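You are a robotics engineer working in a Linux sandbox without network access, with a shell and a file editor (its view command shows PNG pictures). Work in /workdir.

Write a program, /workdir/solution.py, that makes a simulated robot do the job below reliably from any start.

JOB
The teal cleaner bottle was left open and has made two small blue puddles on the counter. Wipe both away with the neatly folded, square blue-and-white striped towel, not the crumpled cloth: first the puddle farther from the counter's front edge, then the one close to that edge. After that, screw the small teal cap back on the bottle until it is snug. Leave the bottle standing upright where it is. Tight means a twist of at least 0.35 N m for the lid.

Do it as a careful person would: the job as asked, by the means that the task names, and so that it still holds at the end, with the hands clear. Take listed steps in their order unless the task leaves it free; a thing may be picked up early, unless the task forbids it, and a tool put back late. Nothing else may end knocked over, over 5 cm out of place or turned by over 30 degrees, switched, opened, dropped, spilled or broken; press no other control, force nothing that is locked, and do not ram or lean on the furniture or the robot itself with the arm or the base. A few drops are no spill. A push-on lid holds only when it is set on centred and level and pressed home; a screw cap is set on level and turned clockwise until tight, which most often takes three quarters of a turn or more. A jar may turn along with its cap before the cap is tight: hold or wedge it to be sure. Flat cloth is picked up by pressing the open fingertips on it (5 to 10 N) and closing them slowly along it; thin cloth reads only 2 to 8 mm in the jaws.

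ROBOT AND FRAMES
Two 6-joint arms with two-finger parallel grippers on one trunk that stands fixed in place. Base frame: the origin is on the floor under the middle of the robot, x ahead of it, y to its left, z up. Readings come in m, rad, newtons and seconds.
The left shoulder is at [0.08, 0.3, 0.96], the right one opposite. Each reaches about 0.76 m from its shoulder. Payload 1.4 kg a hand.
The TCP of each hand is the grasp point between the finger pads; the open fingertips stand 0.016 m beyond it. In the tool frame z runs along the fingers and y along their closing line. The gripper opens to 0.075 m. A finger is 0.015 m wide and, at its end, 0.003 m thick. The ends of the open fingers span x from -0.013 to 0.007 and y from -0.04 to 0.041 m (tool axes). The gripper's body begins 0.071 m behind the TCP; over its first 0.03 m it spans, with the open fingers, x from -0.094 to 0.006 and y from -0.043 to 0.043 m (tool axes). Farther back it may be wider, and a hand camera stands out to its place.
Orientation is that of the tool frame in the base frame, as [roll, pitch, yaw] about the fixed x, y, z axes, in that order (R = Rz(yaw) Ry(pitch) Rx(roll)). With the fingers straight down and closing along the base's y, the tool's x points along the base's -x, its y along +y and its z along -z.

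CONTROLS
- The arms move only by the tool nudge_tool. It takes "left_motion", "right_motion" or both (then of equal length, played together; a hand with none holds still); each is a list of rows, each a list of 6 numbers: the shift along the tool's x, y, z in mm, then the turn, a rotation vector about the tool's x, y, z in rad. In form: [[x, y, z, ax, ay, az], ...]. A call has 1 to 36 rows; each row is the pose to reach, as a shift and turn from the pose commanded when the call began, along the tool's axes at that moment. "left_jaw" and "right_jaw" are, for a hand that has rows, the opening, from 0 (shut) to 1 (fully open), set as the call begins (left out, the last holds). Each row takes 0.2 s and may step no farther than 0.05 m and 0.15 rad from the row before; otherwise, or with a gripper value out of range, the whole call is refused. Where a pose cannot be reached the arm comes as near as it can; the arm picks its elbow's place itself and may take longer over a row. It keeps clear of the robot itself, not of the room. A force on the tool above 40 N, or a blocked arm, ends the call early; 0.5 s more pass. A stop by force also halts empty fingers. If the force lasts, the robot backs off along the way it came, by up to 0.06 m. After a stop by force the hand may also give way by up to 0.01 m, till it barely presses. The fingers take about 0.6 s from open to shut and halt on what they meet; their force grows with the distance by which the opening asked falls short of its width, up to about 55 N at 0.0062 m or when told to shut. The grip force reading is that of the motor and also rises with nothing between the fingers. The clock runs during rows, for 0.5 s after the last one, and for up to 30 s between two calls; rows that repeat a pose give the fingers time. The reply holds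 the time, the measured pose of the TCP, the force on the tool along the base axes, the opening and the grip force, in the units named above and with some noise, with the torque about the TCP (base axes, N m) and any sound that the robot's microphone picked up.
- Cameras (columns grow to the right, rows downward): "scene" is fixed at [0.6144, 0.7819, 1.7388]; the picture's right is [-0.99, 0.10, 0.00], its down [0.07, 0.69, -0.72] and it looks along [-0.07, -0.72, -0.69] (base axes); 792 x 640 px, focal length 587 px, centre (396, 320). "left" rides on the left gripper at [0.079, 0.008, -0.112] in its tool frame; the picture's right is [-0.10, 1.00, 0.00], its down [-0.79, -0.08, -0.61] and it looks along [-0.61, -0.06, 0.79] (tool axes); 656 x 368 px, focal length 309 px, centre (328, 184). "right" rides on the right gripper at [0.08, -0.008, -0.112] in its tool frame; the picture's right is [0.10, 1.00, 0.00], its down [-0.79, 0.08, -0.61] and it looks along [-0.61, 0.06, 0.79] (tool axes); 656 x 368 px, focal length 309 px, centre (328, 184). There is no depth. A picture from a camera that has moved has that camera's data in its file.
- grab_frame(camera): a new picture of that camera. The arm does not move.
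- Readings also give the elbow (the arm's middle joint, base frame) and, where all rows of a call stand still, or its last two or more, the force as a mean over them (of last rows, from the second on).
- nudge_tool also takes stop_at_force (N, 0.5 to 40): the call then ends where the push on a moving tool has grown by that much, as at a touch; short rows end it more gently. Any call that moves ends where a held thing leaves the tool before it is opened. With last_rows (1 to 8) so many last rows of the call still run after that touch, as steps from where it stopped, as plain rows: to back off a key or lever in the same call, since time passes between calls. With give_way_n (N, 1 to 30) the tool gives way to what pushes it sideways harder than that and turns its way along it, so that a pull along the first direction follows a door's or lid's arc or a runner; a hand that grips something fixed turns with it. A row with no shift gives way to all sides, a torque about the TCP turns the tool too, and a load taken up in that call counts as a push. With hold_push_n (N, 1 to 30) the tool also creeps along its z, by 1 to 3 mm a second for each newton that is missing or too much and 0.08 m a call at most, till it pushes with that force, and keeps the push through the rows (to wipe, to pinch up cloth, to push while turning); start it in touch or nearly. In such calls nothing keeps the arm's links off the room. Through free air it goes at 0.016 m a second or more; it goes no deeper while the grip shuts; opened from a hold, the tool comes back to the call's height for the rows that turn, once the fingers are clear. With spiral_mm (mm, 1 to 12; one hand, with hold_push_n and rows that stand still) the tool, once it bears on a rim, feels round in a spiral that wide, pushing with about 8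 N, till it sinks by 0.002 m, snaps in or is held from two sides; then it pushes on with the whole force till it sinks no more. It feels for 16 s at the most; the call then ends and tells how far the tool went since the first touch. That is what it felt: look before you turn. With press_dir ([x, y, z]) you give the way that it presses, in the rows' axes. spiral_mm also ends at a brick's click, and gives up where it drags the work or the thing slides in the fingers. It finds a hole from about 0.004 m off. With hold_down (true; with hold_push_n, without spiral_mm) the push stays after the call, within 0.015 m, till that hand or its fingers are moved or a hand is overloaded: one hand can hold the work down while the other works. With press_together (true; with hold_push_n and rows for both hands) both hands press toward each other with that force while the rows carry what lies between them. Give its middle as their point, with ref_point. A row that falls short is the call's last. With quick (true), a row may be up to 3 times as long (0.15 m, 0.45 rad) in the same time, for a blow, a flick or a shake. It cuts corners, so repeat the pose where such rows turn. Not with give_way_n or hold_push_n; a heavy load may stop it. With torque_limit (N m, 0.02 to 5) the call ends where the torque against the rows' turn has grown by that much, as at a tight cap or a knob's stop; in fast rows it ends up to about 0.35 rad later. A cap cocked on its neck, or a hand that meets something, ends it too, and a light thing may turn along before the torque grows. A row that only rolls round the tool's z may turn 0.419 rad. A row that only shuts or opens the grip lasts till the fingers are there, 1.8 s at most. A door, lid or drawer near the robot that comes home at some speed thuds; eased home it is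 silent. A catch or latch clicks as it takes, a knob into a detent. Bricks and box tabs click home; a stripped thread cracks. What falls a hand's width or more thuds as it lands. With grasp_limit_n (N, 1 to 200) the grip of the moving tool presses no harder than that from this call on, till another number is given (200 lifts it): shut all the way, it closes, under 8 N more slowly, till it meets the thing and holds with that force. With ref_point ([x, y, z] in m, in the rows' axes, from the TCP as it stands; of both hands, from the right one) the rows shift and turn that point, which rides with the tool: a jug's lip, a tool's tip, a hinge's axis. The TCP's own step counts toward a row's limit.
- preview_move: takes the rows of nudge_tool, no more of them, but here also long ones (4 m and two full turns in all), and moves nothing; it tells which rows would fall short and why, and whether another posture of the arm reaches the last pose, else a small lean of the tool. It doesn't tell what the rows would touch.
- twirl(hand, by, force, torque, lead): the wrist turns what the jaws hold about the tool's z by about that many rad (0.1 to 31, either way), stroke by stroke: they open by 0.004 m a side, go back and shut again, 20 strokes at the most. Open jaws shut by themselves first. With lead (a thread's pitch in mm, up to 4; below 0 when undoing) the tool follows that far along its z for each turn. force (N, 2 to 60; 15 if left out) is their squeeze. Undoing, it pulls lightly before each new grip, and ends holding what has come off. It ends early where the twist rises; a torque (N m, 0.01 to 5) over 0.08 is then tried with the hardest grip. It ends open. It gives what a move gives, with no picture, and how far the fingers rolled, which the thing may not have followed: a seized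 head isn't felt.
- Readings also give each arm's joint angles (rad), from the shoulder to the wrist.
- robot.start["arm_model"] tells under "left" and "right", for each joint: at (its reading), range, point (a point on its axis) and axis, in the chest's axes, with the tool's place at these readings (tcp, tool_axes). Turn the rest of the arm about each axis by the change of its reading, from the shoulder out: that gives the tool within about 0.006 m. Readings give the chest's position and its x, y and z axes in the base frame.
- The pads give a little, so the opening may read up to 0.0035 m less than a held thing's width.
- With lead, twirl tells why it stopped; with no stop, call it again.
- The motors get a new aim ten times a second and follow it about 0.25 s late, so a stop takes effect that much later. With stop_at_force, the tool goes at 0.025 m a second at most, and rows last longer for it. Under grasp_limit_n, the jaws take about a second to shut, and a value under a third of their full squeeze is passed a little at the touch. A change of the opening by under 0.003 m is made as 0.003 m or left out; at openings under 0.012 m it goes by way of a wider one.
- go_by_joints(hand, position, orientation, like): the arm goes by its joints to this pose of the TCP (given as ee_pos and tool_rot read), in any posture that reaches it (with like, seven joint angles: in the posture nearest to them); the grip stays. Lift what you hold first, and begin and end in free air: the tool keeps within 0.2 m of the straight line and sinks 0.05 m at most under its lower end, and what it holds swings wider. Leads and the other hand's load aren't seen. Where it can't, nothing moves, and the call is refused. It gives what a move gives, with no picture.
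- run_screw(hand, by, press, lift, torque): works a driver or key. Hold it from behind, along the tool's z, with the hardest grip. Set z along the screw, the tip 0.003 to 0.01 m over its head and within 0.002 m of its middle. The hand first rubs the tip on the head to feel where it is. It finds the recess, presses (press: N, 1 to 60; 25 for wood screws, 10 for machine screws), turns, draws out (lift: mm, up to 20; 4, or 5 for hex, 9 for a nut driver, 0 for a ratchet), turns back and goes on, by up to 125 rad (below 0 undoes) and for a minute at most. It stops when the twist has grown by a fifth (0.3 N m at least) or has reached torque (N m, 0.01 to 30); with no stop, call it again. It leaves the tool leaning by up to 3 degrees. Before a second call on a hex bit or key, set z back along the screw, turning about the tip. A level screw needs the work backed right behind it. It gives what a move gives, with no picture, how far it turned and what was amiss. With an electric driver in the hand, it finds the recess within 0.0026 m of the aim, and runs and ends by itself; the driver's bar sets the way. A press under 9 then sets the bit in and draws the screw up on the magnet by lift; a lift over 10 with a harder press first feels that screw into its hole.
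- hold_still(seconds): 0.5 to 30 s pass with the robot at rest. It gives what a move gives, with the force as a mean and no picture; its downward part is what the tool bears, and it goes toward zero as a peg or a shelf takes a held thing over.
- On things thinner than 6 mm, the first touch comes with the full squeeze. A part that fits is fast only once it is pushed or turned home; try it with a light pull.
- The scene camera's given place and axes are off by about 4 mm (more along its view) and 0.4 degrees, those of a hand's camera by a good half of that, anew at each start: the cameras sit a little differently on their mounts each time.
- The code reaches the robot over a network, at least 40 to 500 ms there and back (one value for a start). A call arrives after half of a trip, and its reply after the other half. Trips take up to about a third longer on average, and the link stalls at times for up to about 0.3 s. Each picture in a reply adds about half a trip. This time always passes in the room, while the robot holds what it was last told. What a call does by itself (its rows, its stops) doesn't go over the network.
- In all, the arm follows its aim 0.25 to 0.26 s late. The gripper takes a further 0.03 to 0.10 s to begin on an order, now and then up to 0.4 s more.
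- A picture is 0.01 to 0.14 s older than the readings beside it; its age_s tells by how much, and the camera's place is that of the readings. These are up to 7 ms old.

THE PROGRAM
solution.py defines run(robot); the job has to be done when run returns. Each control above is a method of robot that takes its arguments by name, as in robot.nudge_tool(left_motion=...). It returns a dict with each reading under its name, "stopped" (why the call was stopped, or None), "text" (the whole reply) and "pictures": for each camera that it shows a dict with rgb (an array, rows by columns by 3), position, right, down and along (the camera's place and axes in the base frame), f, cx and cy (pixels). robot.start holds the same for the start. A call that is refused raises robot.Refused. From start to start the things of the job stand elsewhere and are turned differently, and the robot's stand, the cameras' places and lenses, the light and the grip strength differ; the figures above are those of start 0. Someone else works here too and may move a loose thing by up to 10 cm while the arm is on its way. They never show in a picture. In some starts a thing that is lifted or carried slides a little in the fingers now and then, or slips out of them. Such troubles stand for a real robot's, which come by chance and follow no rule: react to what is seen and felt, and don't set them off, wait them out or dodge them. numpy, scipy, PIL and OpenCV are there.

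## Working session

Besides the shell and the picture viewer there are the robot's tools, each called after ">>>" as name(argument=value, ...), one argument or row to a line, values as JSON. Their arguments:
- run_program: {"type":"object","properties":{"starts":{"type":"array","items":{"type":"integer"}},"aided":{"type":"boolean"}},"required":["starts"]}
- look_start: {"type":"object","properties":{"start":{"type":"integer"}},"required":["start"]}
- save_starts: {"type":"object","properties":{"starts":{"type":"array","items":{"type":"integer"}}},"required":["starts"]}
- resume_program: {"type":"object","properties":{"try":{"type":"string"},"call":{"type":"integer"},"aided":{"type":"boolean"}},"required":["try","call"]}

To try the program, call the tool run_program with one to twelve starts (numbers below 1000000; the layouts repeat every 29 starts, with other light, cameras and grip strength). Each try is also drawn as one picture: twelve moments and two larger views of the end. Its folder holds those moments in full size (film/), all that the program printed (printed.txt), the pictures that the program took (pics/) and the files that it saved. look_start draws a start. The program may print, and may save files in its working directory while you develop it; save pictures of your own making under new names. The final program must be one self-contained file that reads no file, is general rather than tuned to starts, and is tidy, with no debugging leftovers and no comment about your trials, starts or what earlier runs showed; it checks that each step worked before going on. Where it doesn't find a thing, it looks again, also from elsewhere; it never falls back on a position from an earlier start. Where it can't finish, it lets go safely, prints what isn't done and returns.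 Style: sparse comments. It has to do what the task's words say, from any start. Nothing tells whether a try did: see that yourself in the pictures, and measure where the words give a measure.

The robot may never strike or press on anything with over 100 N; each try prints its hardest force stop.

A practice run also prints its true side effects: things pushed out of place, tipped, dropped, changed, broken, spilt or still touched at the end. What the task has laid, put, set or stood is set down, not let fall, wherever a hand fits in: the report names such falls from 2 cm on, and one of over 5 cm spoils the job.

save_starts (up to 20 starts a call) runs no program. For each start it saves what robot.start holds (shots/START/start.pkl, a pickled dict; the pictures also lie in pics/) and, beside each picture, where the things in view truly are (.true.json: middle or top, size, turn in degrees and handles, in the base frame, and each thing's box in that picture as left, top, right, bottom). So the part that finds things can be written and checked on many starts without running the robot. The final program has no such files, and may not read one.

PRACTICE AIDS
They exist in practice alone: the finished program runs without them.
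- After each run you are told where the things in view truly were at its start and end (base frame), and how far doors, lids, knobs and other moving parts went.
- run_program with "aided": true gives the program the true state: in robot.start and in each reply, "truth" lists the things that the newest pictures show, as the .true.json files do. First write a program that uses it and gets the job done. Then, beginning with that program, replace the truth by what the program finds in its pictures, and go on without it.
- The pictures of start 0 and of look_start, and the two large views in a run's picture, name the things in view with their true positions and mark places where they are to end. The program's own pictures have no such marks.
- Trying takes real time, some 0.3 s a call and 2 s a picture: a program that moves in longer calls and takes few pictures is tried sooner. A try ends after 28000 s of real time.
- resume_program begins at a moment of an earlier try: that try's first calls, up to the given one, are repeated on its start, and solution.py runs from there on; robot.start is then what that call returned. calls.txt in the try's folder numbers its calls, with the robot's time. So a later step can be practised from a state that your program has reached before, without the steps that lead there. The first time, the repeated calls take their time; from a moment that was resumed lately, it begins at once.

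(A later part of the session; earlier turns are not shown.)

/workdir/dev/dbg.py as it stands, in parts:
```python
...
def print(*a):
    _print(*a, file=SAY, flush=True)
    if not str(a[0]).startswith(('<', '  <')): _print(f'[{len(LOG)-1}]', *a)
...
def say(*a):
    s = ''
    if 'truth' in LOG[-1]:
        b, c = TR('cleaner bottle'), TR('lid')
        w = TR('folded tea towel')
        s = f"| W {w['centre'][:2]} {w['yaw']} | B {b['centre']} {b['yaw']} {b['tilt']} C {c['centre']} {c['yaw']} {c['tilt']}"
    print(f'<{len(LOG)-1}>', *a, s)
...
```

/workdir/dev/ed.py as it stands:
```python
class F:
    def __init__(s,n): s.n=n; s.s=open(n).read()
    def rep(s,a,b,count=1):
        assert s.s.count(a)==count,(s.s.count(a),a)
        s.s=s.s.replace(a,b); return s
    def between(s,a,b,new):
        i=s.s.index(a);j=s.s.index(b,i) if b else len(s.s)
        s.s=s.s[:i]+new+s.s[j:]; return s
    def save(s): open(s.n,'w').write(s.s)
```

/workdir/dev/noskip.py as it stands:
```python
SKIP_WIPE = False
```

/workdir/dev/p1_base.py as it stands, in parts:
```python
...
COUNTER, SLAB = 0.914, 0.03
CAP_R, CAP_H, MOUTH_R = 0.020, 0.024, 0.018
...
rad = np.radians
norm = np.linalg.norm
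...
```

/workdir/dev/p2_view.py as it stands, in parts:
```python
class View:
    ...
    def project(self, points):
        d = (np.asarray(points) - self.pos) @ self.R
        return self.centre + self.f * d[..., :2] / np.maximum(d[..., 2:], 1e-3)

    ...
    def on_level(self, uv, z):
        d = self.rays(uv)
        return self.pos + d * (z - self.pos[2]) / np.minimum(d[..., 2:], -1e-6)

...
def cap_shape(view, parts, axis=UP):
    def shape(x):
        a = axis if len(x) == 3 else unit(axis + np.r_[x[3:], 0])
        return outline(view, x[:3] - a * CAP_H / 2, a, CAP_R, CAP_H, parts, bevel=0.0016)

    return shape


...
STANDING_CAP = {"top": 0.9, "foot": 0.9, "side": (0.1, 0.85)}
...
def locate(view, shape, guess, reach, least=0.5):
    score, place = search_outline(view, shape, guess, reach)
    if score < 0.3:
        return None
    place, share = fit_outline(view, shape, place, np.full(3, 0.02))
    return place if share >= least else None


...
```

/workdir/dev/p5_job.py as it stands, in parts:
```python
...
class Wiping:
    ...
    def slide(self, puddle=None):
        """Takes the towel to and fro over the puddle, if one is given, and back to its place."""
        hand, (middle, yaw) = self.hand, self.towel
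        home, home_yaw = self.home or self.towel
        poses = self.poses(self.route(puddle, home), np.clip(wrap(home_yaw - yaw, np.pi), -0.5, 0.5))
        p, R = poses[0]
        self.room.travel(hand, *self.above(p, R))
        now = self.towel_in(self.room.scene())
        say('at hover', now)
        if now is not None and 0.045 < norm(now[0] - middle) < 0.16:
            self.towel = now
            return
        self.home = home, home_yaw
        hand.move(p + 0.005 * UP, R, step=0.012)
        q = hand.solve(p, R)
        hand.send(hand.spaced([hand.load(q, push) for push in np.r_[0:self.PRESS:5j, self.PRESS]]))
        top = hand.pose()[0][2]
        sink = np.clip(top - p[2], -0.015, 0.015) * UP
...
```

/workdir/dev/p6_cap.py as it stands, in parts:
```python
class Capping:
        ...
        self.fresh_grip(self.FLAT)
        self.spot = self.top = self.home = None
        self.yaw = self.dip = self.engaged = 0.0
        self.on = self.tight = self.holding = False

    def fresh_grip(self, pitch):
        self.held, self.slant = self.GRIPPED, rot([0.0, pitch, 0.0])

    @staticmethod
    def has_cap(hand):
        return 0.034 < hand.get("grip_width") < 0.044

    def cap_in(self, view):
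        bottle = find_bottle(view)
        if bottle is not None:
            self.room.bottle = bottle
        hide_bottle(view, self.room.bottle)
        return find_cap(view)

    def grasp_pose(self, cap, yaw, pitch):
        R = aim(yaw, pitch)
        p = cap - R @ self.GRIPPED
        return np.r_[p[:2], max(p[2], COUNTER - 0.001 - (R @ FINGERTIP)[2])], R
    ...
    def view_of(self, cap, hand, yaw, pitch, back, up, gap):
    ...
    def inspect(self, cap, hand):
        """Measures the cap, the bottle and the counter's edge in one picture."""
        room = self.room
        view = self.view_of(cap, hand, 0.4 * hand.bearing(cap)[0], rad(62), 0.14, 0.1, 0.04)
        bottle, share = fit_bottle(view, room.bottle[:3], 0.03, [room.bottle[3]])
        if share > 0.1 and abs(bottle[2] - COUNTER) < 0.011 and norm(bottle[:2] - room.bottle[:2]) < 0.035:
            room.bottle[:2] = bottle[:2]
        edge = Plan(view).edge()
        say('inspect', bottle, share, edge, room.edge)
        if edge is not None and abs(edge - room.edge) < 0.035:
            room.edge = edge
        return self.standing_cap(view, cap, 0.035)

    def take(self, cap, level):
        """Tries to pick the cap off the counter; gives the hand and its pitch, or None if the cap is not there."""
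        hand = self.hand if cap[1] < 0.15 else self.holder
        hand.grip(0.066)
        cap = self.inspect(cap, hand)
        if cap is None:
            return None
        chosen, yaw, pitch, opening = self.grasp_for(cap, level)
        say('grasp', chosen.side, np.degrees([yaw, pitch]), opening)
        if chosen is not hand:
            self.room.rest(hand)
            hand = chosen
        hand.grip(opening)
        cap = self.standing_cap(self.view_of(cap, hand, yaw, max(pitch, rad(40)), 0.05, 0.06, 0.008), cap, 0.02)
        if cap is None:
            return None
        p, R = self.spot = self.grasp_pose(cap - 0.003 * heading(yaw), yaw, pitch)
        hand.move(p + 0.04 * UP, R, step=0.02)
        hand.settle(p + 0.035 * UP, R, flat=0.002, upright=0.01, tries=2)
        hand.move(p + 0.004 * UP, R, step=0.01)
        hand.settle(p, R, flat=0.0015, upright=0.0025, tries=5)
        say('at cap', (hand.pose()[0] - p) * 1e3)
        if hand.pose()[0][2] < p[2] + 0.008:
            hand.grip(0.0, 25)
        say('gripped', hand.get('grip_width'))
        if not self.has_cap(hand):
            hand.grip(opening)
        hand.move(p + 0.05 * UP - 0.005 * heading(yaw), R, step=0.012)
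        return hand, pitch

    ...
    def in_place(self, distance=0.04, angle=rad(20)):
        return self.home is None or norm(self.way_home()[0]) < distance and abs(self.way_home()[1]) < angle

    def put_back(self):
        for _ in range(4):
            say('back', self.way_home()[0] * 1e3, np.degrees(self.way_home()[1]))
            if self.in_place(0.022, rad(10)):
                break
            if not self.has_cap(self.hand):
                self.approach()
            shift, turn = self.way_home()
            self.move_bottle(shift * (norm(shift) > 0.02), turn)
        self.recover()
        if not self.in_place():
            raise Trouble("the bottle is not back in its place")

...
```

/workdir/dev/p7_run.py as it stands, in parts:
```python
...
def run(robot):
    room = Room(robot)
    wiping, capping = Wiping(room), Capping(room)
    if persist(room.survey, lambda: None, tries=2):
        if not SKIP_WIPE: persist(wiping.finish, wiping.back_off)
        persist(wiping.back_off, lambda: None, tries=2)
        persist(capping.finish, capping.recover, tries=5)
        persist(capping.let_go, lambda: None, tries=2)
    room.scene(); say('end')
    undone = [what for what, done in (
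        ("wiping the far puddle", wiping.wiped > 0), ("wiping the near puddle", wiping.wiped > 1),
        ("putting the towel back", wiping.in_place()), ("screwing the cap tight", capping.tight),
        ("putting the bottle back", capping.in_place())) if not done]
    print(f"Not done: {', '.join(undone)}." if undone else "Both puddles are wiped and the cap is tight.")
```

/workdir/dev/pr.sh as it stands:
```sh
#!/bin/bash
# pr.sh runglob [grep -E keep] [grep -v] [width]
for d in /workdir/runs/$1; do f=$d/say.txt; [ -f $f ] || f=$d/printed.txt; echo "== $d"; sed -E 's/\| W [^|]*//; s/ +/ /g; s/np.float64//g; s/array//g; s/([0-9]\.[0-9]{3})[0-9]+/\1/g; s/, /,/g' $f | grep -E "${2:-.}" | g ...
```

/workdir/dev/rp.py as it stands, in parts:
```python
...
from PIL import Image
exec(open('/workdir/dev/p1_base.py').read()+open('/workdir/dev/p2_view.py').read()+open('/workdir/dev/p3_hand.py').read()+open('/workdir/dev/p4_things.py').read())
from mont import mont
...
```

>>> run_program(
  starts=[6,9,28,17,13,10,26,0],
  aided=true,
)

```text
start 6: the program ran to its end; ended at 481 s after 268 calls; force stops 0; side effects: folded tea towel was laid on the spill, not wiped over it; picture: runs/022_start6/film.png
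truly, at the start (base frame, m): folded tea towel middle [0.68, 0.3, 0.922], turned -90.0 degrees; cleaner bottle middle [0.694, -0.213, 1.038], turned 54.0 degrees; lid middle [0.55, -0.08, 0.926], turned -90.0 degrees; utensil drawer middle [0.688, 0.228, 0.727], slid to 0.0 (shut 0.0, open 0.42); towel drawer middle [0.687, -0.44, 0.725], slid to 0.0 (shut 0.0, open 0.42); dish cloth middle [0.702, 0.532, 0.927], its own corners [[0.622, 0.569, 0.915], [0.635, 0.51, 0.916], [0.769, 0.43, 0.915], [0.778, 0.639, 0.915]], 53% lying open; mug middle [0.805, -0.38, 0.961], turned -120.0 degrees
truly, at the end (base frame, m): folded tea towel middle [0.68, 0.3, 0.922], turned -90.0 degrees; cleaner bottle middle [0.692, -0.213, 1.038], turned 53.0 degrees
truly, parts that move: utensil drawer slides from 0 (shut) to 420 (open) mm: 0 at the start, 0 to 0 on the way, 0 at the end; towel drawer slides from 0 (shut) to 420 (open) mm: 0 at the start, 0 to 0 on the way, 0 at the end
[268] Not done: wiping the far puddle, wiping the near puddle.

start 9: the program ran to its end; ended at 385 s after 238 calls; force stops 0; side effects: folded tea towel was laid on the spill, not wiped over it; picture: runs/022_start9/film.png
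truly, at the start (base frame, m): folded tea towel middle [0.68, 0.35, 0.922], turned -90.0 degrees; cleaner bottle middle [0.673, -0.148, 1.038], turned 121.0 degrees; lid middle [0.55, -0.03, 0.926], turned -90.0 degrees; utensil drawer middle [0.688, 0.278, 0.727], slid to 0.0 (shut 0.0, open 0.42); towel drawer middle [0.687, -0.39, 0.725], slid to 0.0 (shut 0.0, open 0.42); dish cloth middle [0.702, 0.582, 0.927], its own corners [[0.622, 0.619, 0.915], [0.635, 0.56, 0.916], [0.769, 0.48, 0.915], [0.778, 0.689, 0.915]], 53% lying open
truly, at the end (base frame, m): folded tea towel middle [0.68, 0.35, 0.922], turned -90.0 degrees; cleaner bottle middle [0.679, -0.152, 1.038], turned 119.0 degrees
truly, parts that move: utensil drawer slides from 0 (shut) to 420 (open) mm: 0 at the start, 0 to 0 on the way, 0 at the end; towel drawer slides from 0 (shut) to 420 (open) mm: 0 at the start, 0 to 0 on the way, 0 at the end
[238] Not done: wiping the far puddle, wiping the near puddle.

start 28: the program ran to its end; ended at 319 s after 170 calls; force stops 0; side effects: folded tea towel was laid on the spill, not wiped over it; picture: runs/022_start28/film.png
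truly, at the start (base frame, m): folded tea towel middle [0.68, 0.35, 0.922], turned -90.0 degrees; cleaner bottle middle [0.644, -0.054, 1.038], turned -94.0 degrees; lid middle [0.55, -0.03, 0.926], turned -90.0 degrees; utensil drawer middle [0.688, 0.278, 0.727], slid to 0.0 (shut 0.0, open 0.42); towel drawer middle [0.687, -0.39, 0.725], slid to 0.0 (shut 0.0, open 0.42); dish cloth middle [0.702, 0.582, 0.927], its own corners [[0.622, 0.619, 0.915], [0.635, 0.56, 0.916], [0.769, 0.48, 0.915], [0.778, 0.689, 0.915]], 53% lying open; mug middle [0.805, -0.33, 0.961], turned -120.0 degrees
truly, at the end (base frame, m): folded tea towel middle [0.68, 0.35, 0.922], turned -90.0 degrees; cleaner bottle middle [0.637, -0.071, 1.038], turned -95.0 degrees
truly, parts that move: utensil drawer slides from 0 (shut) to 420 (open) mm: 0 at the start, 0 to 0 on the way, 0 at the end; towel drawer slides from 0 (shut) to 420 (open) mm: 0 at the start, 0 to 0 on the way, 0 at the end
[170] Not done: wiping the far puddle, wiping the near puddle.

start 17: the program ran to its end; ended at 286 s after 200 calls; force stops 0; side effects: folded tea towel was laid on the spill, not wiped over it; picture: runs/022_start17/film.png
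truly, at the start (base frame, m): folded tea towel middle [0.68, 0.25, 0.922], turned -90.0 degrees; cleaner bottle middle [0.679, -0.218, 1.038], turned -143.0 degrees; lid middle [0.55, -0.13, 0.926], turned -90.0 degrees; utensil drawer middle [0.688, 0.178, 0.727], slid to 0.0 (shut 0.0, open 0.42); dish cloth middle [0.702, 0.482, 0.927], its own corners [[0.622, 0.519, 0.915], [0.635, 0.46, 0.916], [0.769, 0.38, 0.915], [0.778, 0.589, 0.915]], 53% lying open; towel drawer middle [0.687, -0.49, 0.725], slid to 0.0 (shut 0.0, open 0.42); mug middle [0.805, -0.43, 0.961], turned -120.0 degrees
truly, at the end (base frame, m): folded tea towel middle [0.68, 0.25, 0.922], turned -90.0 degrees; cleaner bottle middle [0.676, -0.221, 1.038], turned -143.0 degrees
truly, parts that move: utensil drawer slides from 0 (shut) to 420 (open) mm: 0 at the start, 0 to 0 on the way, 0 at the end; towel drawer slides from 0 (shut) to 420 (open) mm: 0 at the start, 0 to 0 on the way, 0 at the end
[200] Not done: wiping the far puddle, wiping the near puddle.

start 13: the program ran to its end; ended at 269 s after 196 calls; force stops 0; side effects: folded tea towel was laid on the spill, not wiped over it; picture: runs/022_start13/film.png
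truly, at the start (base frame, m): folded tea towel middle [0.73, 0.35, 0.922], turned -90.0 degrees; cleaner bottle middle [0.66, -0.236, 1.038], turned -20.0 degrees; lid middle [0.6, -0.03, 0.926], turned -90.0 degrees; utensil drawer middle [0.738, 0.278, 0.727], slid to 0.0 (shut 0.0, open 0.42); towel drawer middle [0.737, -0.39, 0.725], slid to 0.0 (shut 0.0, open 0.42)
truly, at the end (base frame, m): folded tea towel middle [0.73, 0.35, 0.922], turned -90.0 degrees; cleaner bottle middle [0.656, -0.232, 1.038], turned -22.0 degrees
truly, parts that move: utensil drawer slides from 0 (shut) to 420 (open) mm: 0 at the start, 0 to 0 on the way, 0 at the end; towel drawer slides from 0 (shut) to 420 (open) mm: 0 at the start, 0 to 0 on the way, 0 at the end
[196] Not done: wiping the far puddle, wiping the near puddle.

start 10: the program ran to its end; ended at 295 s after 171 calls; force stops 0; side effects: folded tea towel was laid on the spill, not wiped over it; picture: runs/022_start10/film.png
truly, at the start (base frame, m): folded tea towel middle [0.68, 0.35, 0.922], turned -90.0 degrees; cleaner bottle middle [0.631, -0.084, 1.038], turned -66.0 degrees; lid middle [0.55, -0.03, 0.926], turned -90.0 degrees; utensil drawer middle [0.688, 0.278, 0.727], slid to 0.0 (shut 0.0, open 0.42); towel drawer middle [0.687, -0.39, 0.725], slid to 0.0 (shut 0.0, open 0.42); dish cloth middle [0.702, 0.582, 0.927], its own corners [[0.622, 0.619, 0.915], [0.635, 0.56, 0.916], [0.769, 0.48, 0.915], [0.778, 0.689, 0.915]], 53% lying open
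truly, at the end (base frame, m): folded tea towel middle [0.68, 0.35, 0.922], turned -90.0 degrees; cleaner bottle middle [0.627, -0.106, 1.038], turned -71.0 degrees; lid middle [0.627, -0.106, 1.154], turned 42.0 degrees
truly, parts that move: utensil drawer slides from 0 (shut) to 420 (open) mm: 0 at the start, 0 to 0 on the way, 0 at the end; towel drawer slides from 0 (shut) to 420 (open) mm: 0 at the start, 0 to 0 on the way, 0 at the end
[171] Not done: wiping the far puddle, wiping the near puddle.

start 26: the program ran to its end; ended at 316 s after 242 calls; force stops 0; side effects: folded tea towel was laid on the spill, not wiped over it; picture: runs/022_start26/film.png
truly, at the start (base frame, m): folded tea towel middle [0.68, 0.3, 0.922], turned -90.0 degrees; cleaner bottle middle [0.646, -0.204, 1.038], turned -61.0 degrees; lid middle [0.55, -0.08, 0.926], turned -90.0 degrees; utensil drawer middle [0.688, 0.228, 0.727], slid to 0.0 (shut 0.0, open 0.42); towel drawer middle [0.687, -0.44, 0.725], slid to 0.0 (shut 0.0, open 0.42); dish cloth middle [0.702, 0.532, 0.927], its own corners [[0.622, 0.569, 0.915], [0.635, 0.51, 0.916], [0.769, 0.43, 0.915], [0.778, 0.639, 0.915]], 53% lying open; mug middle [0.805, -0.38, 0.961], turned -120.0 degrees
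truly, at the end (base frame, m): folded tea towel middle [0.68, 0.3, 0.922], turned -90.0 degrees; cleaner bottle middle [0.642, -0.198, 1.038], turned -63.0 degrees; lid middle [0.642, -0.198, 1.154], turned 26.0 degrees
truly, parts that move: utensil drawer slides from 0 (shut) to 420 (open) mm: 0 at the start, 0 to 0 on the way, 0 at the end; towel drawer slides from 0 (shut) to 420 (open) mm: 0 at the start, 0 to 0 on the way, 0 at the end
[79] Trouble: the bottle slipped while it was moved.
[242] Not done: wiping the far puddle, wiping the near puddle.

start 0: the program ran to its end; ended at 263 s after 173 calls; force stops 0; side effects: folded tea towel was laid on the spill, not wiped over it; picture: runs/022_start0/film.png
truly, at the start (base frame, m): folded tea towel middle [0.68, 0.35, 0.922], turned -90.0 degrees; cleaner bottle middle [0.537, -0.099, 1.038], turned 0.0 degrees; lid middle [0.55, -0.03, 0.926], turned -90.0 degrees; utensil drawer middle [0.688, 0.278, 0.727], slid to 0.0 (shut 0.0, open 0.42); towel drawer middle [0.687, -0.39, 0.725], slid to 0.0 (shut 0.0, open 0.42); dish cloth middle [0.702, 0.582, 0.927], its own corners [[0.622, 0.619, 0.915], [0.635, 0.56, 0.916], [0.769, 0.48, 0.915], [0.778, 0.689, 0.915]], 53% lying open; mug middle [0.805, -0.33, 0.961], turned -120.0 degrees
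truly, at the end (base frame, m): folded tea towel middle [0.68, 0.35, 0.922], turned -90.0 degrees; cleaner bottle middle [0.538, -0.101, 1.038], turned -1.0 degrees; lid middle [0.538, -0.101, 1.154], turned 86.0 degrees
truly, parts that move: utensil drawer slides from 0 (shut) to 420 (open) mm: 0 at the start, 0 to 0 on the way, 0 at the end; towel drawer slides from 0 (shut) to 420 (open) mm: 0 at the start, 0 to 0 on the way, 0 at the end
[173] Not done: wiping the far puddle, wiping the near puddle.
```

```bash
cd /workdir/dev; ./pr.sh '022_start*' 'grasp |at cap|dip|seated|lifted|back|rise|Trouble|TEXT|STOP|end' '^$' 150; for s in 6 9 28 17 13 10 26 0; do grep -c hook ../runs/022_start$s/say.txt; done | paste -sd' '
```

```text
== /workdir/runs/022_start0
<13> grasp right [-18. 11.] 0.053 | B [0.537,-0.099,1.038] 0.0 0 C [0.55,-0.03,0.926] -90.0 0
<21> at cap [0.205 0.143 2.373] | B [0.537,-0.099,1.038] 0.0 0 C [0.55,-0.03,0.926] -90.0 0
<28> dip [ 7. 43.085] | B [0.537,-0.099,1.038] 0.0 0 C [0.537,-0.098,1.196] -50.0 1
<45> seated [-0.165 -1.100 0.093] | B [0.536,-0.101,1.038] 0.0 0 C [0.536,-0.101,1.157] -7.0 0
<156> back [-4.559 -2.115 0. ] 27.590 | B [0.537,-0.108,1.038] -29.0 0 C [0.536,-0.108,1.154] 59.0 0
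<164> back [-4.562 -3.046 0. ] 1.187 | B [0.538,-0.101,1.038] -1.0 0 C [0.537,-0.101,1.154] 86.0 0
<173> end | B [0.538,-0.101,1.038] -1.0 0 C [0.538,-0.101,1.154] 86.0 0
== /workdir/runs/022_start10
<13> grasp right [-6. 7.] 0.066 | B [0.631,-0.084,1.038] -66.0 0 C [0.55,-0.03,0.926] -90.0 0
<21> at cap [0.057 0.579 1.325] | B [0.631,-0.084,1.038] -66.0 0 C [0.55,-0.03,0.926] -90.0 0
<28> dip [ 7. 15.627] | B [0.631,-0.084,1.038] -66.0 0 C [0.634,-0.081,1.201] -63.0 0
<48> seated [ 0.356 -1.696 0.013] | B [0.631,-0.084,1.038] -65.0 0 C [0.632,-0.084,1.157] -47.0 0
<142> back [6.642 2.906 0. ] 148.328 | B [0.624,-0.09,1.038] 143.0 0 C [0.624,-0.09,1.154] -104.0 0
<162> back [ 3.224 19.240 0. ] 7.051 | B [0.628,-0.105,1.038] -71.0 0 C [0.629,-0.105,1.154] 41.0 1
<171> end | B [0.627,-0.106,1.038] -71.0 0 C [0.627,-0.106,1.154] 42.0 0
== /workdir/runs/022_start13
<13> grasp right [0. 5.] 0.066 | B [0.66,-0.236,1.038] -20.0 0 C [0.6,-0.03,0.926] -90.0 0
<21> at cap [-0.457 -0.929 -0.688] | B [0.66,-0.236,1.038] -20.0 0 C [0.6,-0.03,0.926] -90.0 0
<28> dip [ 7. 23.621] | B [0.66,-0.236,1.038] -20.0 0 C [0.66,-0.235,1.199] -85.0 0
<46> seated [ 0.433 -0.438 -0.432] | B [0.659,-0.236,1.038] -21.0 0 C [0.66,-0.236,1.157] -61.0 0
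<65> lifted 3.300 6.922 0.994 | B [0.656,-0.228,1.044] -83.0 1 C [0.658,-0.228,1.162] 144.0 1
<166> back [ 68.748 -63.283 0. ] 27.159 | B [0.59,-0.172,1.038] -51.0 0 C [0.59,-0.171,1.154] 5.0 0
<175> lifted 5.100 11.185 0.999 | B [0.591,-0.171,1.047] -51.0 0 C [0.591,-0.171,1.163] 5.0 0
<187> back [ 2.280 -2.129 0. ] -0.004 | B [0.657,-0.232,1.038] -23.0 0 C [0.658,-0.232,1.154] 33.0 0
<196> end | B [0.656,-0.232,1.038] -22.0 0 C [0.656,-0.232,1.154] 33.0 0
== /workdir/runs/022_start17
<13> grasp right [0. 5.] 0.066 | B [0.679,-0.218,1.038] -143.0 0 C [0.55,-0.13,0.926] -90.0 0
<19> at cap [-0.406 1.034 1.943] | B [0.679,-0.218,1.038] -143.0 0 C [0.55,-0.13,0.926] -90.0 0
<26> dip [ 7. 27.939] | B [0.679,-0.218,1.038] -143.0 0 C [0.679,-0.217,1.2] -83.0 2
<44> seated [ 0.818 -0.462 -0.008] | B [0.679,-0.219,1.038] -143.0 0 C [0.679,-0.22,1.157] -55.0 0
<78> lifted 4.5 7.169 0.990 | B [0.681,-0.227,1.043] 116.0 1 C [0.679,-0.228,1.16] 59.0 1
<159> back [ 66.718 -50.026 0. ] 79.057 | B [0.612,-0.172,1.038] 137.0 0 C [0.613,-0.172,1.154] -37.0 0
<173> lifted 4.5 10.386 0.997 | B [0.613,-0.171,1.047] 138.0 1 C [0.612,-0.172,1.162] -36.0 1
<191> back [-1.298 2.084 0. ] 5.707 | B [0.678,-0.222,1.039] -144.0 1 C [0.68,-0.222,1.154] 43.0 1
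<200> end | B [0.676,-0.221,1.038] -143.0 0 C [0.676,-0.221,1.154] 43.0 0
== /workdir/runs/022_start26
<13> grasp right [ 0. 11.] 0.066 | B [0.646,-0.204,1.038] -61.0 0 C [0.55,-0.08,0.926] -90.0 0
<21> at cap [ 0.887 -0.006 1.722] | B [0.646,-0.204,1.038] -61.0 0 C [0.55,-0.08,0.926] -90.0 0
<28> dip [ 7. 23.384] | B [0.646,-0.204,1.038] -61.0 0 C [0.646,-0.205,1.199] -90.0 0
<40> seated [-0.647 -0.380 -1.913] | B [0.645,-0.204,1.038] -62.0 0 C [0.645,-0.205,1.157] -67.0 0
<76> lifted 4.5 6.547 1.006 | B [0.646,-0.227,1.042] -179.0 1 C [0.648,-0.228,1.159] 52.0 1
 <79> STOP stopped in row 3 (right hand): the held thing left the tool; the commanded pose is now the measured one
Trouble: the bottle slipped while it was moved.
<87> rise 23.0 | B [0.641,-0.218,1.038] 171.0 0 C [0.641,-0.218,1.155] 41.0 0
<89> rise 18.000 | B [0.641,-0.218,1.038] 171.0 0 C [0.641,-0.218,1.155] 41.0 0
<102> lifted 4.5 6.343 1.002 | B [0.64,-0.218,1.042] 171.0 1 C [0.641,-0.219,1.159] 41.0 1
<188> back [ 38.556 -16.686 0. ] 160.680 | B [0.606,-0.19,1.038] 139.0 1 C [0.607,-0.19,1.154] -133.0 1
<203> lifted 5.100 8.582 1.002 | B [0.605,-0.188,1.044] 138.0 1 C [0.605,-0.189,1.16] -133.0 1
<233> back [ 5.104 -8.522 0. ] 2.816 | B [0.641,-0.197,1.038] -63.0 1 C [0.641,-0.196,1.154] 26.0 1
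<242> end | B [0.642,-0.198,1.038] -63.0 0 C [0.642,-0.198,1.154] 26.0 0
== /workdir/runs/022_start28
<13> grasp right [0. 5.] 0.066 | B [0.644,-0.054,1.038] -94.0 0 C [0.55,-0.03,0.926] -90.0 0
<21> at cap [-0.436 -0.414 1.373] | B [0.644,-0.054,1.038] -94.0 0 C [0.55,-0.03,0.926] -90.0 0
<28> dip [ 5.833 -0.343] | B [0.644,-0.054,1.038] -94.0 0 C [0.643,-0.054,1.2] -67.0 0
<46> seated [-0.567 0.206 -0.258] | B [0.643,-0.055,1.038] -94.0 0 C [0.643,-0.055,1.157] -67.0 0
<136> back [ 2.719 -0.889 0. ] 128.016 | B [0.64,-0.057,1.038] 140.0 0 C [0.64,-0.057,1.154] -97.0 0
<161> back [ 4.097 14.404 0. ] -1.161 | B [0.639,-0.072,1.038] -95.0 1 C [0.64,-0.071,1.154] 28.0 1
<170> end | B [0.637,-0.071,1.038] -95.0 0 C [0.637,-0.071,1.154] 28.0 0
== /workdir/runs/022_start6
<16> grasp right [ 0. 55.] 0.066 | B [0.694,-0.213,1.038] 54.0 0 C [0.55,-0.08,0.926] -90.0 0
<22> at cap [-0.345 0.460 1.504] | B [0.694,-0.213,1.038] 54.0 0 C [0.55,-0.08,0.926] -90.0 0
<40> grasp right [0. 5.] 0.066 | B [0.694,-0.213,1.038] 54.0 0 C [0.518,-0.083,0.926] -65.0 0
<48> at cap [-0.575 -0.303 0.095] | B [0.694,-0.213,1.038] 54.0 0 C [0.518,-0.083,0.926] -65.0 0
<55> dip [ 3.5 -0.718] | B [0.694,-0.213,1.038] 54.0 0 C [0.698,-0.213,1.202] -56.0 0
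<79> seated [ 0.203 0.218 -1.956] | B [0.693,-0.213,1.038] 54.0 0 C [0.693,-0.213,1.157] -57.0 0
<126> lifted 5.100 6.592 1.000 | B [0.682,-0.194,1.043] -49.0 1 C [0.681,-0.193,1.16] 63.0 1
<215> back [ 77.494 -69.579 0. ] 102.639 | B [0.617,-0.149,1.038] -50.0 1 C [0.616,-0.149,1.154] -70.0 1
<233> lifted 4.5 6.097 0.999 | B [0.619,-0.15,1.043] -50.0 0 C [0.62,-0.149,1.158] -70.0 1
<259> back [-0.874 0.144 0. ] -2.161 | B [0.692,-0.213,1.038] 53.0 0 C [0.693,-0.213,1.154] 32.0 0
<268> end | B [0.692,-0.213,1.038] 53.0 0 C [0.692,-0.213,1.154] 32.0 0
== /workdir/runs/022_start9
<13> grasp right [0. 5.] 0.066 | B [0.673,-0.148,1.038] 121.0 0 C [0.55,-0.03,0.926] -90.0 0
<21> at cap [-0.668 0.148 0.062] | B [0.673,-0.148,1.038] 121.0 0 C [0.55,-0.03,0.926] -90.0 0
<28> dip [7. 4.440] | B [0.673,-0.148,1.038] 121.0 0 C [0.674,-0.15,1.201] -80.0 0
<48> seated [-0.121 0.577 0.462] | B [0.673,-0.148,1.038] 121.0 0 C [0.673,-0.148,1.157] -76.0 0
<87> lifted 3.900 7.633 0.980 | B [0.665,-0.158,1.044] 35.0 1 C [0.667,-0.158,1.161] 79.0 1
<188> back [ 39.04 -21.197 0. ] 159.653 | B [0.634,-0.128,1.038] -40.0 0 C [0.634,-0.128,1.154] -144.0 0
<203> lifted 3.900 6.469 0.996 | B [0.633,-0.128,1.043] -39.0 1 C [0.636,-0.126,1.158] -144.0 1
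<229> back [-3.307 1.165 0. ] -0.477 | B [0.679,-0.151,1.038] 119.0 0 C [0.679,-0.15,1.154] 14.0 0
<238> end | B [0.679,-0.152,1.038] 119.0 0 C [0.679,-0.152,1.154] 14.0 0
8 7 10 10 6 8 7 10
```

View /workdir/runs/022_start6/film.png

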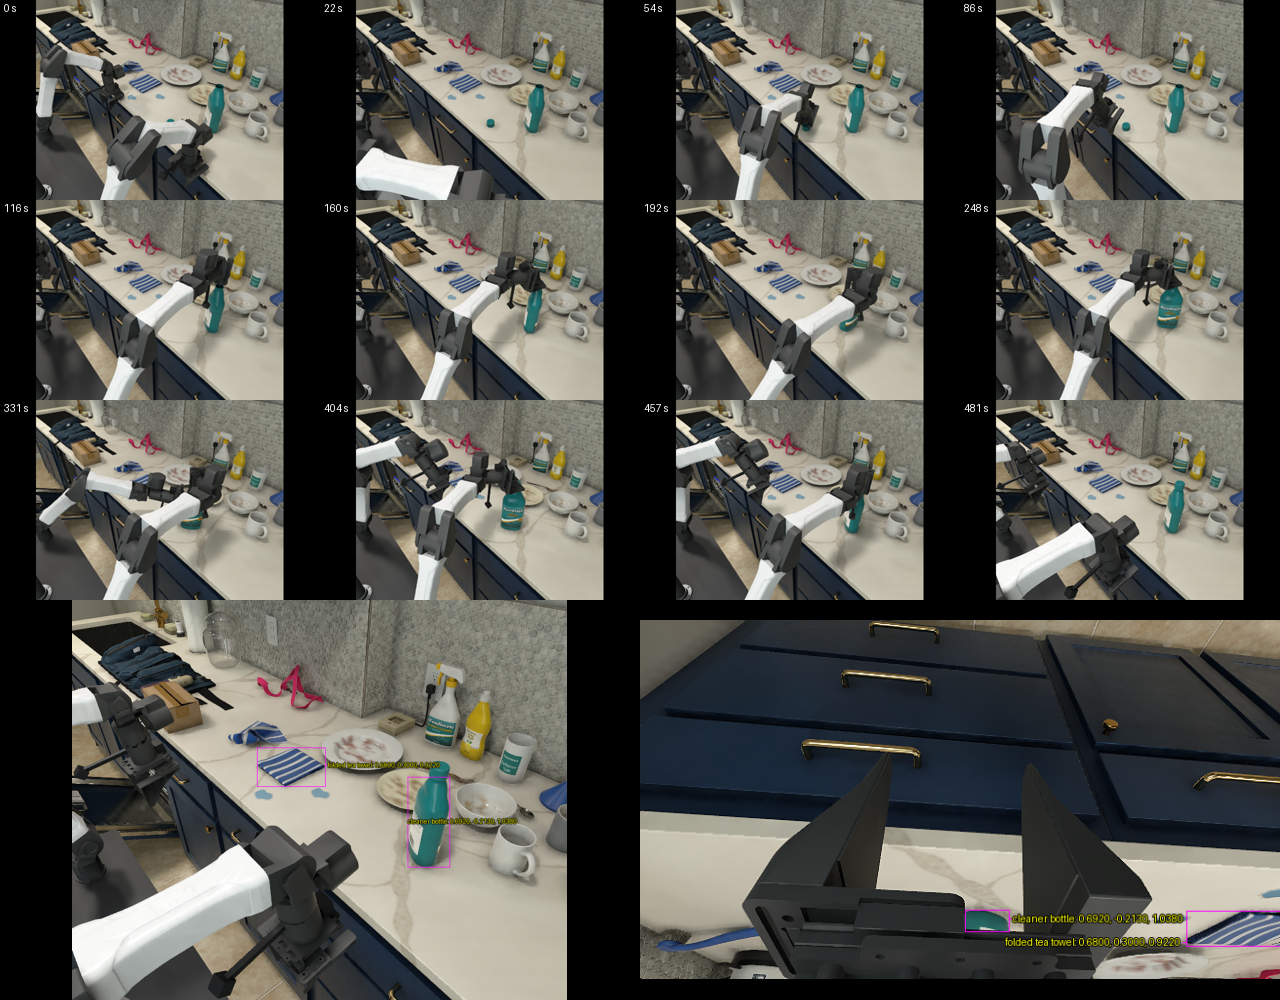

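```bash
cd /workdir/dev; for s in 6 9 28 17 13 10 26 0; do echo == $s; ./pr.sh "022_start$s" 'twist' '^$' 200 | tail -n 7 | sed -E 's/B \[[^]]*\]//; s/C \[[^]]*\]//'; done; ./pr.sh '022_start6' 'inspect|cap|close' '^$' 150 | head; ./pr.sh '022_start10' '.' 'hook|twist|sight' 150 | tail -n 12
```

```text
== 6
<190> twist 5 [0.43 0.34] -0.1 |  -48.0 1  -52.0 1
<192> twist 2 [0.53 0.35] 0.1 |  -48.0 1  -54.0 1
<194> twist -1 [0.57 0.42] 0.1 |  -48.0 1  -57.0 1
<196> twist -4 [0.63 0.52] 0.5 |  -48.0 1  -59.0 1
<204> twist 51 [0.7 0.47] 2.1 |  -49.0 1  -64.0 1
<206> twist 49 [0.68 0.5 ] 2.1 |  -49.0 1  -67.0 1
<208> twist 46 [0.74 0.57] 2.3 |  -49.0 1  -70.0 1
== 9
<171> twist 34 [0.37 0.2 ] 1.7 |  -39.0 0  -128.0 0
<173> twist 31 [0.53 0.24] 1.8 |  -39.0 0  -131.0 0
<175> twist 28 [0.55 0.33] 1.8 |  -39.0 0  -134.0 0
<177> twist 25 [0.59 0.34] 1.9 |  -39.0 0  -136.0 0
<179> twist 22 [0.67 0.44] 2.1 |  -39.0 0  -139.0 0
<181> twist 20 [0.67 0.45] 2.4 |  -39.0 0  -141.0 0
<183> twist 17 [0.72 0.48] 2.3 |  -39.0 0  -144.0 0
== 28
== /workdir/runs/022_start28
<119> twist 54 [0.38 0.37] 1.2 |  140.0 0  -84.0 0
<121> twist 51 [0.46 0.35] 1.6 |  140.0 0  -87.0 0
<123> twist 48 [0.47 0.36] 1.7 |  140.0 0  -90.0 0
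<125> twist 45 [0.55 0.41] 1.9 |  140.0 0  -92.0 0
<127> twist 43 [0.65 0.49] 1.9 |  140.0 0  -95.0 0
<129> twist 40 [0.73 0.51] 2.0 |  140.0 0  -97.0 0
== 17
<135> twist 23 [0.14 0.08] 1.9 |  137.0 0  -8.0 0
<137> twist 14 [0.11 0.04] 1.8 |  137.0 0  -17.0 0
<139> twist 5 [0.34 0.21] 2.2 |  137.0 0  -25.0 0
<141> twist 3 [0.39 0.23] 2.3 |  137.0 0  -27.0 0
<143> twist 0 [0.43 0.23] 2.8 |  137.0 0  -29.0 0
<152> twist 48 [0.53 0.44] 2.3 |  137.0 0  -35.0 0
<154> twist 45 [0.71 0.51] 2.5 |  136.0 0  -38.0 0
== 13
<149> twist 29 [0.35 0.2 ] 1.1 |  -50.0 0  20.0 0
<151> twist 26 [0.35 0.23] 1.0 |  -50.0 0  17.0 0
<153> twist 23 [0.45 0.17] 1.2 |  -50.0 0  14.0 0
<155> twist 20 [0.58 0.34] 1.2 |  -50.0 0  12.0 0
<157> twist 17 [0.53 0.34] 1.6 |  -50.0 0  9.0 0
<159> twist 15 [0.62 0.37] 1.6 |  -50.0 0  7.0 0
<161> twist 12 [0.74 0.53] 1.8 |  -51.0 0  5.0 1
== 10
<119> twist 22 [0.32 0.17] 1.2 |  147.0 0  -86.0 0
<121> twist 20 [0.37 0.28] 1.4 |  147.0 0  -89.0 0
<123> twist 17 [0.39 0.24] 1.3 |  146.0 0  -91.0 0
<125> twist 14 [0.55 0.38] 1.6 |  146.0 0  -94.0 0
<127> twist 11 [0.59 0.44] 1.8 |  145.0 0  -96.0 0
<135> twist 56 [0.65 0.52] 2.6 |  144.0 0  -102.0 0
<137> twist 53 [0.75 0.53] 2.6 |  143.0 0  -105.0 0
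== 26
<171> twist 38 [ 0.17 -0.03] 1.7 |  140.0 0  -106.0 0
<173> twist 30 [0.24 0.13] 1.9 |  140.0 1  -114.0 1
<175> twist 21 [0.55 0.29] 2.5 |  140.0 1  -122.0 1
<177> twist 18 [0.54 0.32] 2.9 |  140.0 1  -125.0 1
<179> twist 15 [0.63 0.44] 2.9 |  139.0 1  -127.0 1
<181> twist 12 [0.68 0.44] 3.2 |  139.0 1  -130.0 1
<183> twist 9 [0.75 0.56] 3.0 |  139.0 1  -133.0 0
== 0
<132> twist 24 [0.28 0.1 ] 0.4 |  -27.0 0  79.0 0
<134> twist 21 [0.44 0.16] 0.1 |  -27.0 0  76.0 0
<136> twist 18 [0.41 0.26] 0.3 |  -27.0 0  73.0 0
<138> twist 15 [0.5 0.33] 0.3 |  -27.0 0  70.0 0
<140> twist 12 [0.59 0.37] 0.5 |  -27.0 1  68.0 1
<149> twist 58 [0.69 0.57] 2.3 |  -28.0 0  61.0 0
<151> twist 55 [0.76 0.56] 2.0 |  -29.0 0  58.0 0
== /workdir/runs/022_start6
<10> cap None [ 0.702 -0.209 0.909 0.916] | B [0.694,-0.213,1.038] 54.0 0 C [0.55,-0.08,0.926] -90.0 0
<13> cap [ 0.554 -0.078 0.926 ] [ 0.702 -0.209 0.909 0.919] | B [0.694,-0.213,1.038] 54.0 0 C [0.55,-0.08,0.926] -90.0 0
<16> inspect [ 0.694 -0.207 0.915 0.929] 0.229 0.463 0.468 | B [0.694,-0.213,1.038] 54.0 0 C [0.55,-0.08,0.926] -90.0 0
<16> close look [ 0.568 -0.075 0.917] | B [0.694,-0.213,1.038] 54.0 0 C [0.55,-0.08,0.926] -90.0 0
<19> close look [ 0.563 -0.078 0.920] | B [0.694,-0.213,1.038] 54.0 0 C [0.55,-0.08,0.926] -90.0 0
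<22> at cap [-0.345 0.460 1.504] | B [0.694,-0.213,1.038] 54.0 0 C [0.55,-0.08,0.926] -90.0 0
<34> cap None [ 0.702 -0.209 0.909 0.914] | B [0.694,-0.213,1.038] 54.0 0 C [0.518,-0.083,0.926] -65.0 0
<37> cap [ 0.522 -0.081 0.926 ] [ 0.702 -0.209 0.909 0.919] | B [0.694,-0.213,1.038] 54.0 0 C [0.518,-0.083,0.926] -65.0 0
<40> inspect [ 0.691 -0.206 0.913 1.052] 0.172 0.475 0.463 | B [0.694,-0.213,1.038] 54.0 0 C [0.518,-0.083,0.926] -65.0 0
<105> left sees [ 0.632 -0.081 0.904 -0.573] 0.459 | B [0.625,-0.088,1.038] 147.0 0 C [0.625,-0.089,1.154] -44.0 0
<109> left grip 0.059 [ 2.723 -3.181 4.263] | B [0.625,-0.088,1.038] 147.0 0 C [0.626,-0.089,1.154] -44.0 0
<131> regrip [ 0.624 -0.082 1.163 ] [ 0.623 -0.084 1.161] | B [0.625,-0.089,1.038] 145.0 0 C [0.625,-0.089,1.154] -96.0 0
<142> bottle [ 0.621 -0.087 0.898 -0.604] -34.659 0.478 | B [0.624,-0.09,1.038] 143.0 0 C [0.624,-0.09,1.154] -104.0 0
<142> back [6.642 2.906 0. ] 148.328 | B [0.624,-0.09,1.038] 143.0 0 C [0.624,-0.09,1.154] -104.0 0
<146> regrip [ 0.622 -0.09 1.159 ] [ 0.624 -0.082 1.163 ] | B [0.625,-0.09,1.038] 143.0 0 C [0.625,-0.09,1.154] -104.0 0
<157> regrip [ 0.626 -0.096 1.159] [ 0.622 -0.09 1.159 ] | B [0.627,-0.098,1.038] -130.0 0 C [0.627,-0.098,1.154] -18.0 0
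<162> bottle [ 0.624 -0.099 0.894 1.860] 106.617 0.536 | B [0.628,-0.105,1.038] -71.0 0 C [0.629,-0.105,1.154] 41.0 1
<162> back [ 3.224 19.240 0. ] 7.051 | B [0.628,-0.105,1.038] -71.0 0 C [0.629,-0.105,1.154] 41.0 1
<168> bottle [ 0.624 -0.102 0.899 1.880] 107.746 0.666 | B [0.627,-0.106,1.038] -71.0 0 C [0.627,-0.106,1.154] 42.0 0
<171> end | B [0.627,-0.106,1.038] -71.0 0 C [0.627,-0.106,1.154] 42.0 0
Not done: wiping the far puddle,wiping the near puddle.
```

```bash
cd /workdir/dev; python3 - <<'E'
import glob,re,numpy as np
D=[];none=0
for f in glob.glob('/workdir/runs/02[01]_*/say.txt'):
    last=None
    for l in open(f):
        l=l.split('|')[0]
        v=[float(x) for x in re.findall(r'-?\d+\.\d*',l.replace('float64',''))]
        if '> towel' in l: last=v[:3]
        if 'at hover' in l:
            if len(v)<3: none+=1
            else: D.append(np.array(v[:2])-last[:2])
D=np.array(D);print(len(D),none,np.percentile(np.linalg.norm(D,axis=1),[50,80,90,95,100]))
E
./pr.sh '02[01]_start*' '> wet|> hold' '^$' 30 | cut -d'|' -f1 | cut -d'>' -f2 | paste -sd' ' | sed 's/== /\n/g' | sed 's#/workdir/runs/##' | cut -c1-170
```

```text
61 2 [0.01264911 0.250008   0.25200794 0.25200794 0.25200794]

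020_start14  hold 0.01 50   wet 0.0   hold 0.02 49   wet 0.0  
020_start15  hold 0.01 50   wet 0.0   hold 0.01 50   wet 0.0  
020_start16  hold 0 56   wet 0.0   hold 0 56   wet 0.0  
020_start17  hold 0.03 49   wet 14.72   hold 0.04 48   wet 13.120   hold 0.04 48   wet 12.159   hold 0.04 48   wet 11.12   hold 0.04 48   wet 10.399   hold 0.04 48   wet 
020_start18  hold 0.01 50   wet 0.0   hold 0.01 50   wet 0.0  
020_start19  hold 0.02 49   wet 0.0   hold 0.02 49   wet 0.0  
020_start22  hold 0.04 48   wet 0.0   hold 0.02 49   wet 0.0  
020_start3  hold 0 56   wet 0.0   hold 0 56   wet 0.0  
020_start6  hold 0.02 49   wet 0.0   hold 0.02 49   wet 0.0  
020_start7  hold 0.01 50   wet 0.0   hold 0.01 50   wet 0.0  
020_start8  hold 0 56   wet 0.0   hold 0 56   wet 0.0  
020_start9  hold 0.01 50   wet 0.0   hold 0.01 50   wet 0.0  
021_start13  hold 0.05 48   wet 0.0   hold 0.05 48   wet 0.0  
021_start17  hold 0.02 49   wet 0.0   hold 0.01 50   wet 0.0  
021_start23  hold 0.01 50   wet 0.0   hold 0.01 50   wet 0.0  
021_start24  hold 0.01 50   wet 0.0   hold 0.01 50   wet 0.0  
021_start25  hold 0.01 50   wet 0.0   hold 0.02 49   wet 0.0   hold 0.01 50  
021_start26  hold 0.01 50   wet 0.0   hold 0.01 50   wet 0.0  
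021_start27  hold 0.02 49   wet 0.0   hold 0.02 49   wet 0.0  
021_start28  hold 0.02 49   wet 0.0   hold 0.03 49   wet 0.0  
021_start6  hold 0.01 50   wet 0.0   hold 0.02 49   wet 0.0  
021_start9  hold 0.01 50   wet 0.0   hold 0.01 50   wet 0.0 
```

```bash
cd /workdir/dev; python3 - <<'E'
import glob,re,numpy as np
D=[]
for f in glob.glob('/workdir/runs/02[01]_*/say.txt'):
    if '020_start17' in f: continue
    for l in open(f):
        l=l.split('|')[0]
        v=[float(x) for x in re.findall(r'-?\d+\.\d*',l.replace('float64',''))]
        if '> towel' in l: last=v[:3]
        if 'at hover' in l and len(v)>=3: D.append(np.array(v[:2])-last[:2])
print(np.sort(np.linalg.norm(D,axis=1)).round(3)[-10:])
from ed import F
F('p5_job.py').rep("0.045 < norm(now[0] - middle)","0.03 < norm(now[0] - middle)").save()
f=F('p6_cap.py')
f.rep('''    @staticmethod
    def standing_cap(view, guess, reach):
        place = locate(view, cap_shape(view, STANDING_CAP), guess, reach)
        say('close look', place)
        return None if place is None else np.r_[place[:2], (place[2] + 2 * (COUNTER + CAP_H / 2)) / 3]

''','')
f.rep('''        return self.standing_cap(view, cap, 0.035)
''','''        place = locate(view, cap_shape(view, STANDING_CAP), cap, 0.035)
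        say('close look', place, None if place is None else view.on_level(view.project(place), cap[2]))
        return None if place is None else view.on_level(view.project(place), cap[2])
''')
f.rep('''        cap = self.standing_cap(self.view_of(cap, hand, yaw, max(pitch, rad(40)), 0.05, 0.06, 0.008), cap, 0.02)
        if cap is None:
            return None
''','''        view = self.view_of(cap, hand, yaw, max(pitch, rad(40)), 0.05, 0.06, 0.008)
        place = locate(view, cap_shape(view, STANDING_CAP), cap, 0.025)
        say('close look', place)
        if place is None:
            return None
        cap = np.r_[place[:2], (place[2] + 2 * cap[2]) / 3]
''')
f.rep("if self.in_place(0.022, rad(10)):","if self.in_place(0.015, rad(10)):")
f.rep("shift * (norm(shift) > 0.02), turn)","shift * (norm(shift) > 0.013), turn)")
f.save()
E
cat > fin.py <<'E'
import re
s=''.join(open('/workdir/dev/'+n).read() for n in 'p1_base.py p2_view.py p3_hand.py p4_things.py p5_job.py p6_cap.py p7_run.py'.split())
out=[]
for l in s.split('\n'):
    t=l.strip()
    if re.match(r'((self\.)?hand\.look\(\); |room\.scene\(\); )?say\(',t) or t.endswith('# dbg'): continue
    out.append(l.replace('if not SKIP_WIPE: ',''))
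s='\n'.join(out)
s=re.sub(r'\n{4,}','\n\n\n',s)
s=re.sub(r'(?<=[^\n])\n\n?(class |def )',r'\n\n\n\1',s)
open('/workdir/solution.py','w').write(s.rstrip()+'\n')
E
sed -i 's/^\(            p, R = self.hand.fk(self.hand.sent_angles() + self.hand.offsets)\)$/\1  # dbg/' p6_cap.py; grep -n dbg p6_cap.py; ./mk.sh p4_things.py p5_job.py p6_cap.py p7_run.py noskip.py dbg.py
```

```text
[0.014 0.015 0.017 0.017 0.022 0.023 0.024 0.026 0.027 0.028]
210:            p, R = self.hand.fk(self.hand.sent_angles() + self.hand.offsets)  # dbg
```

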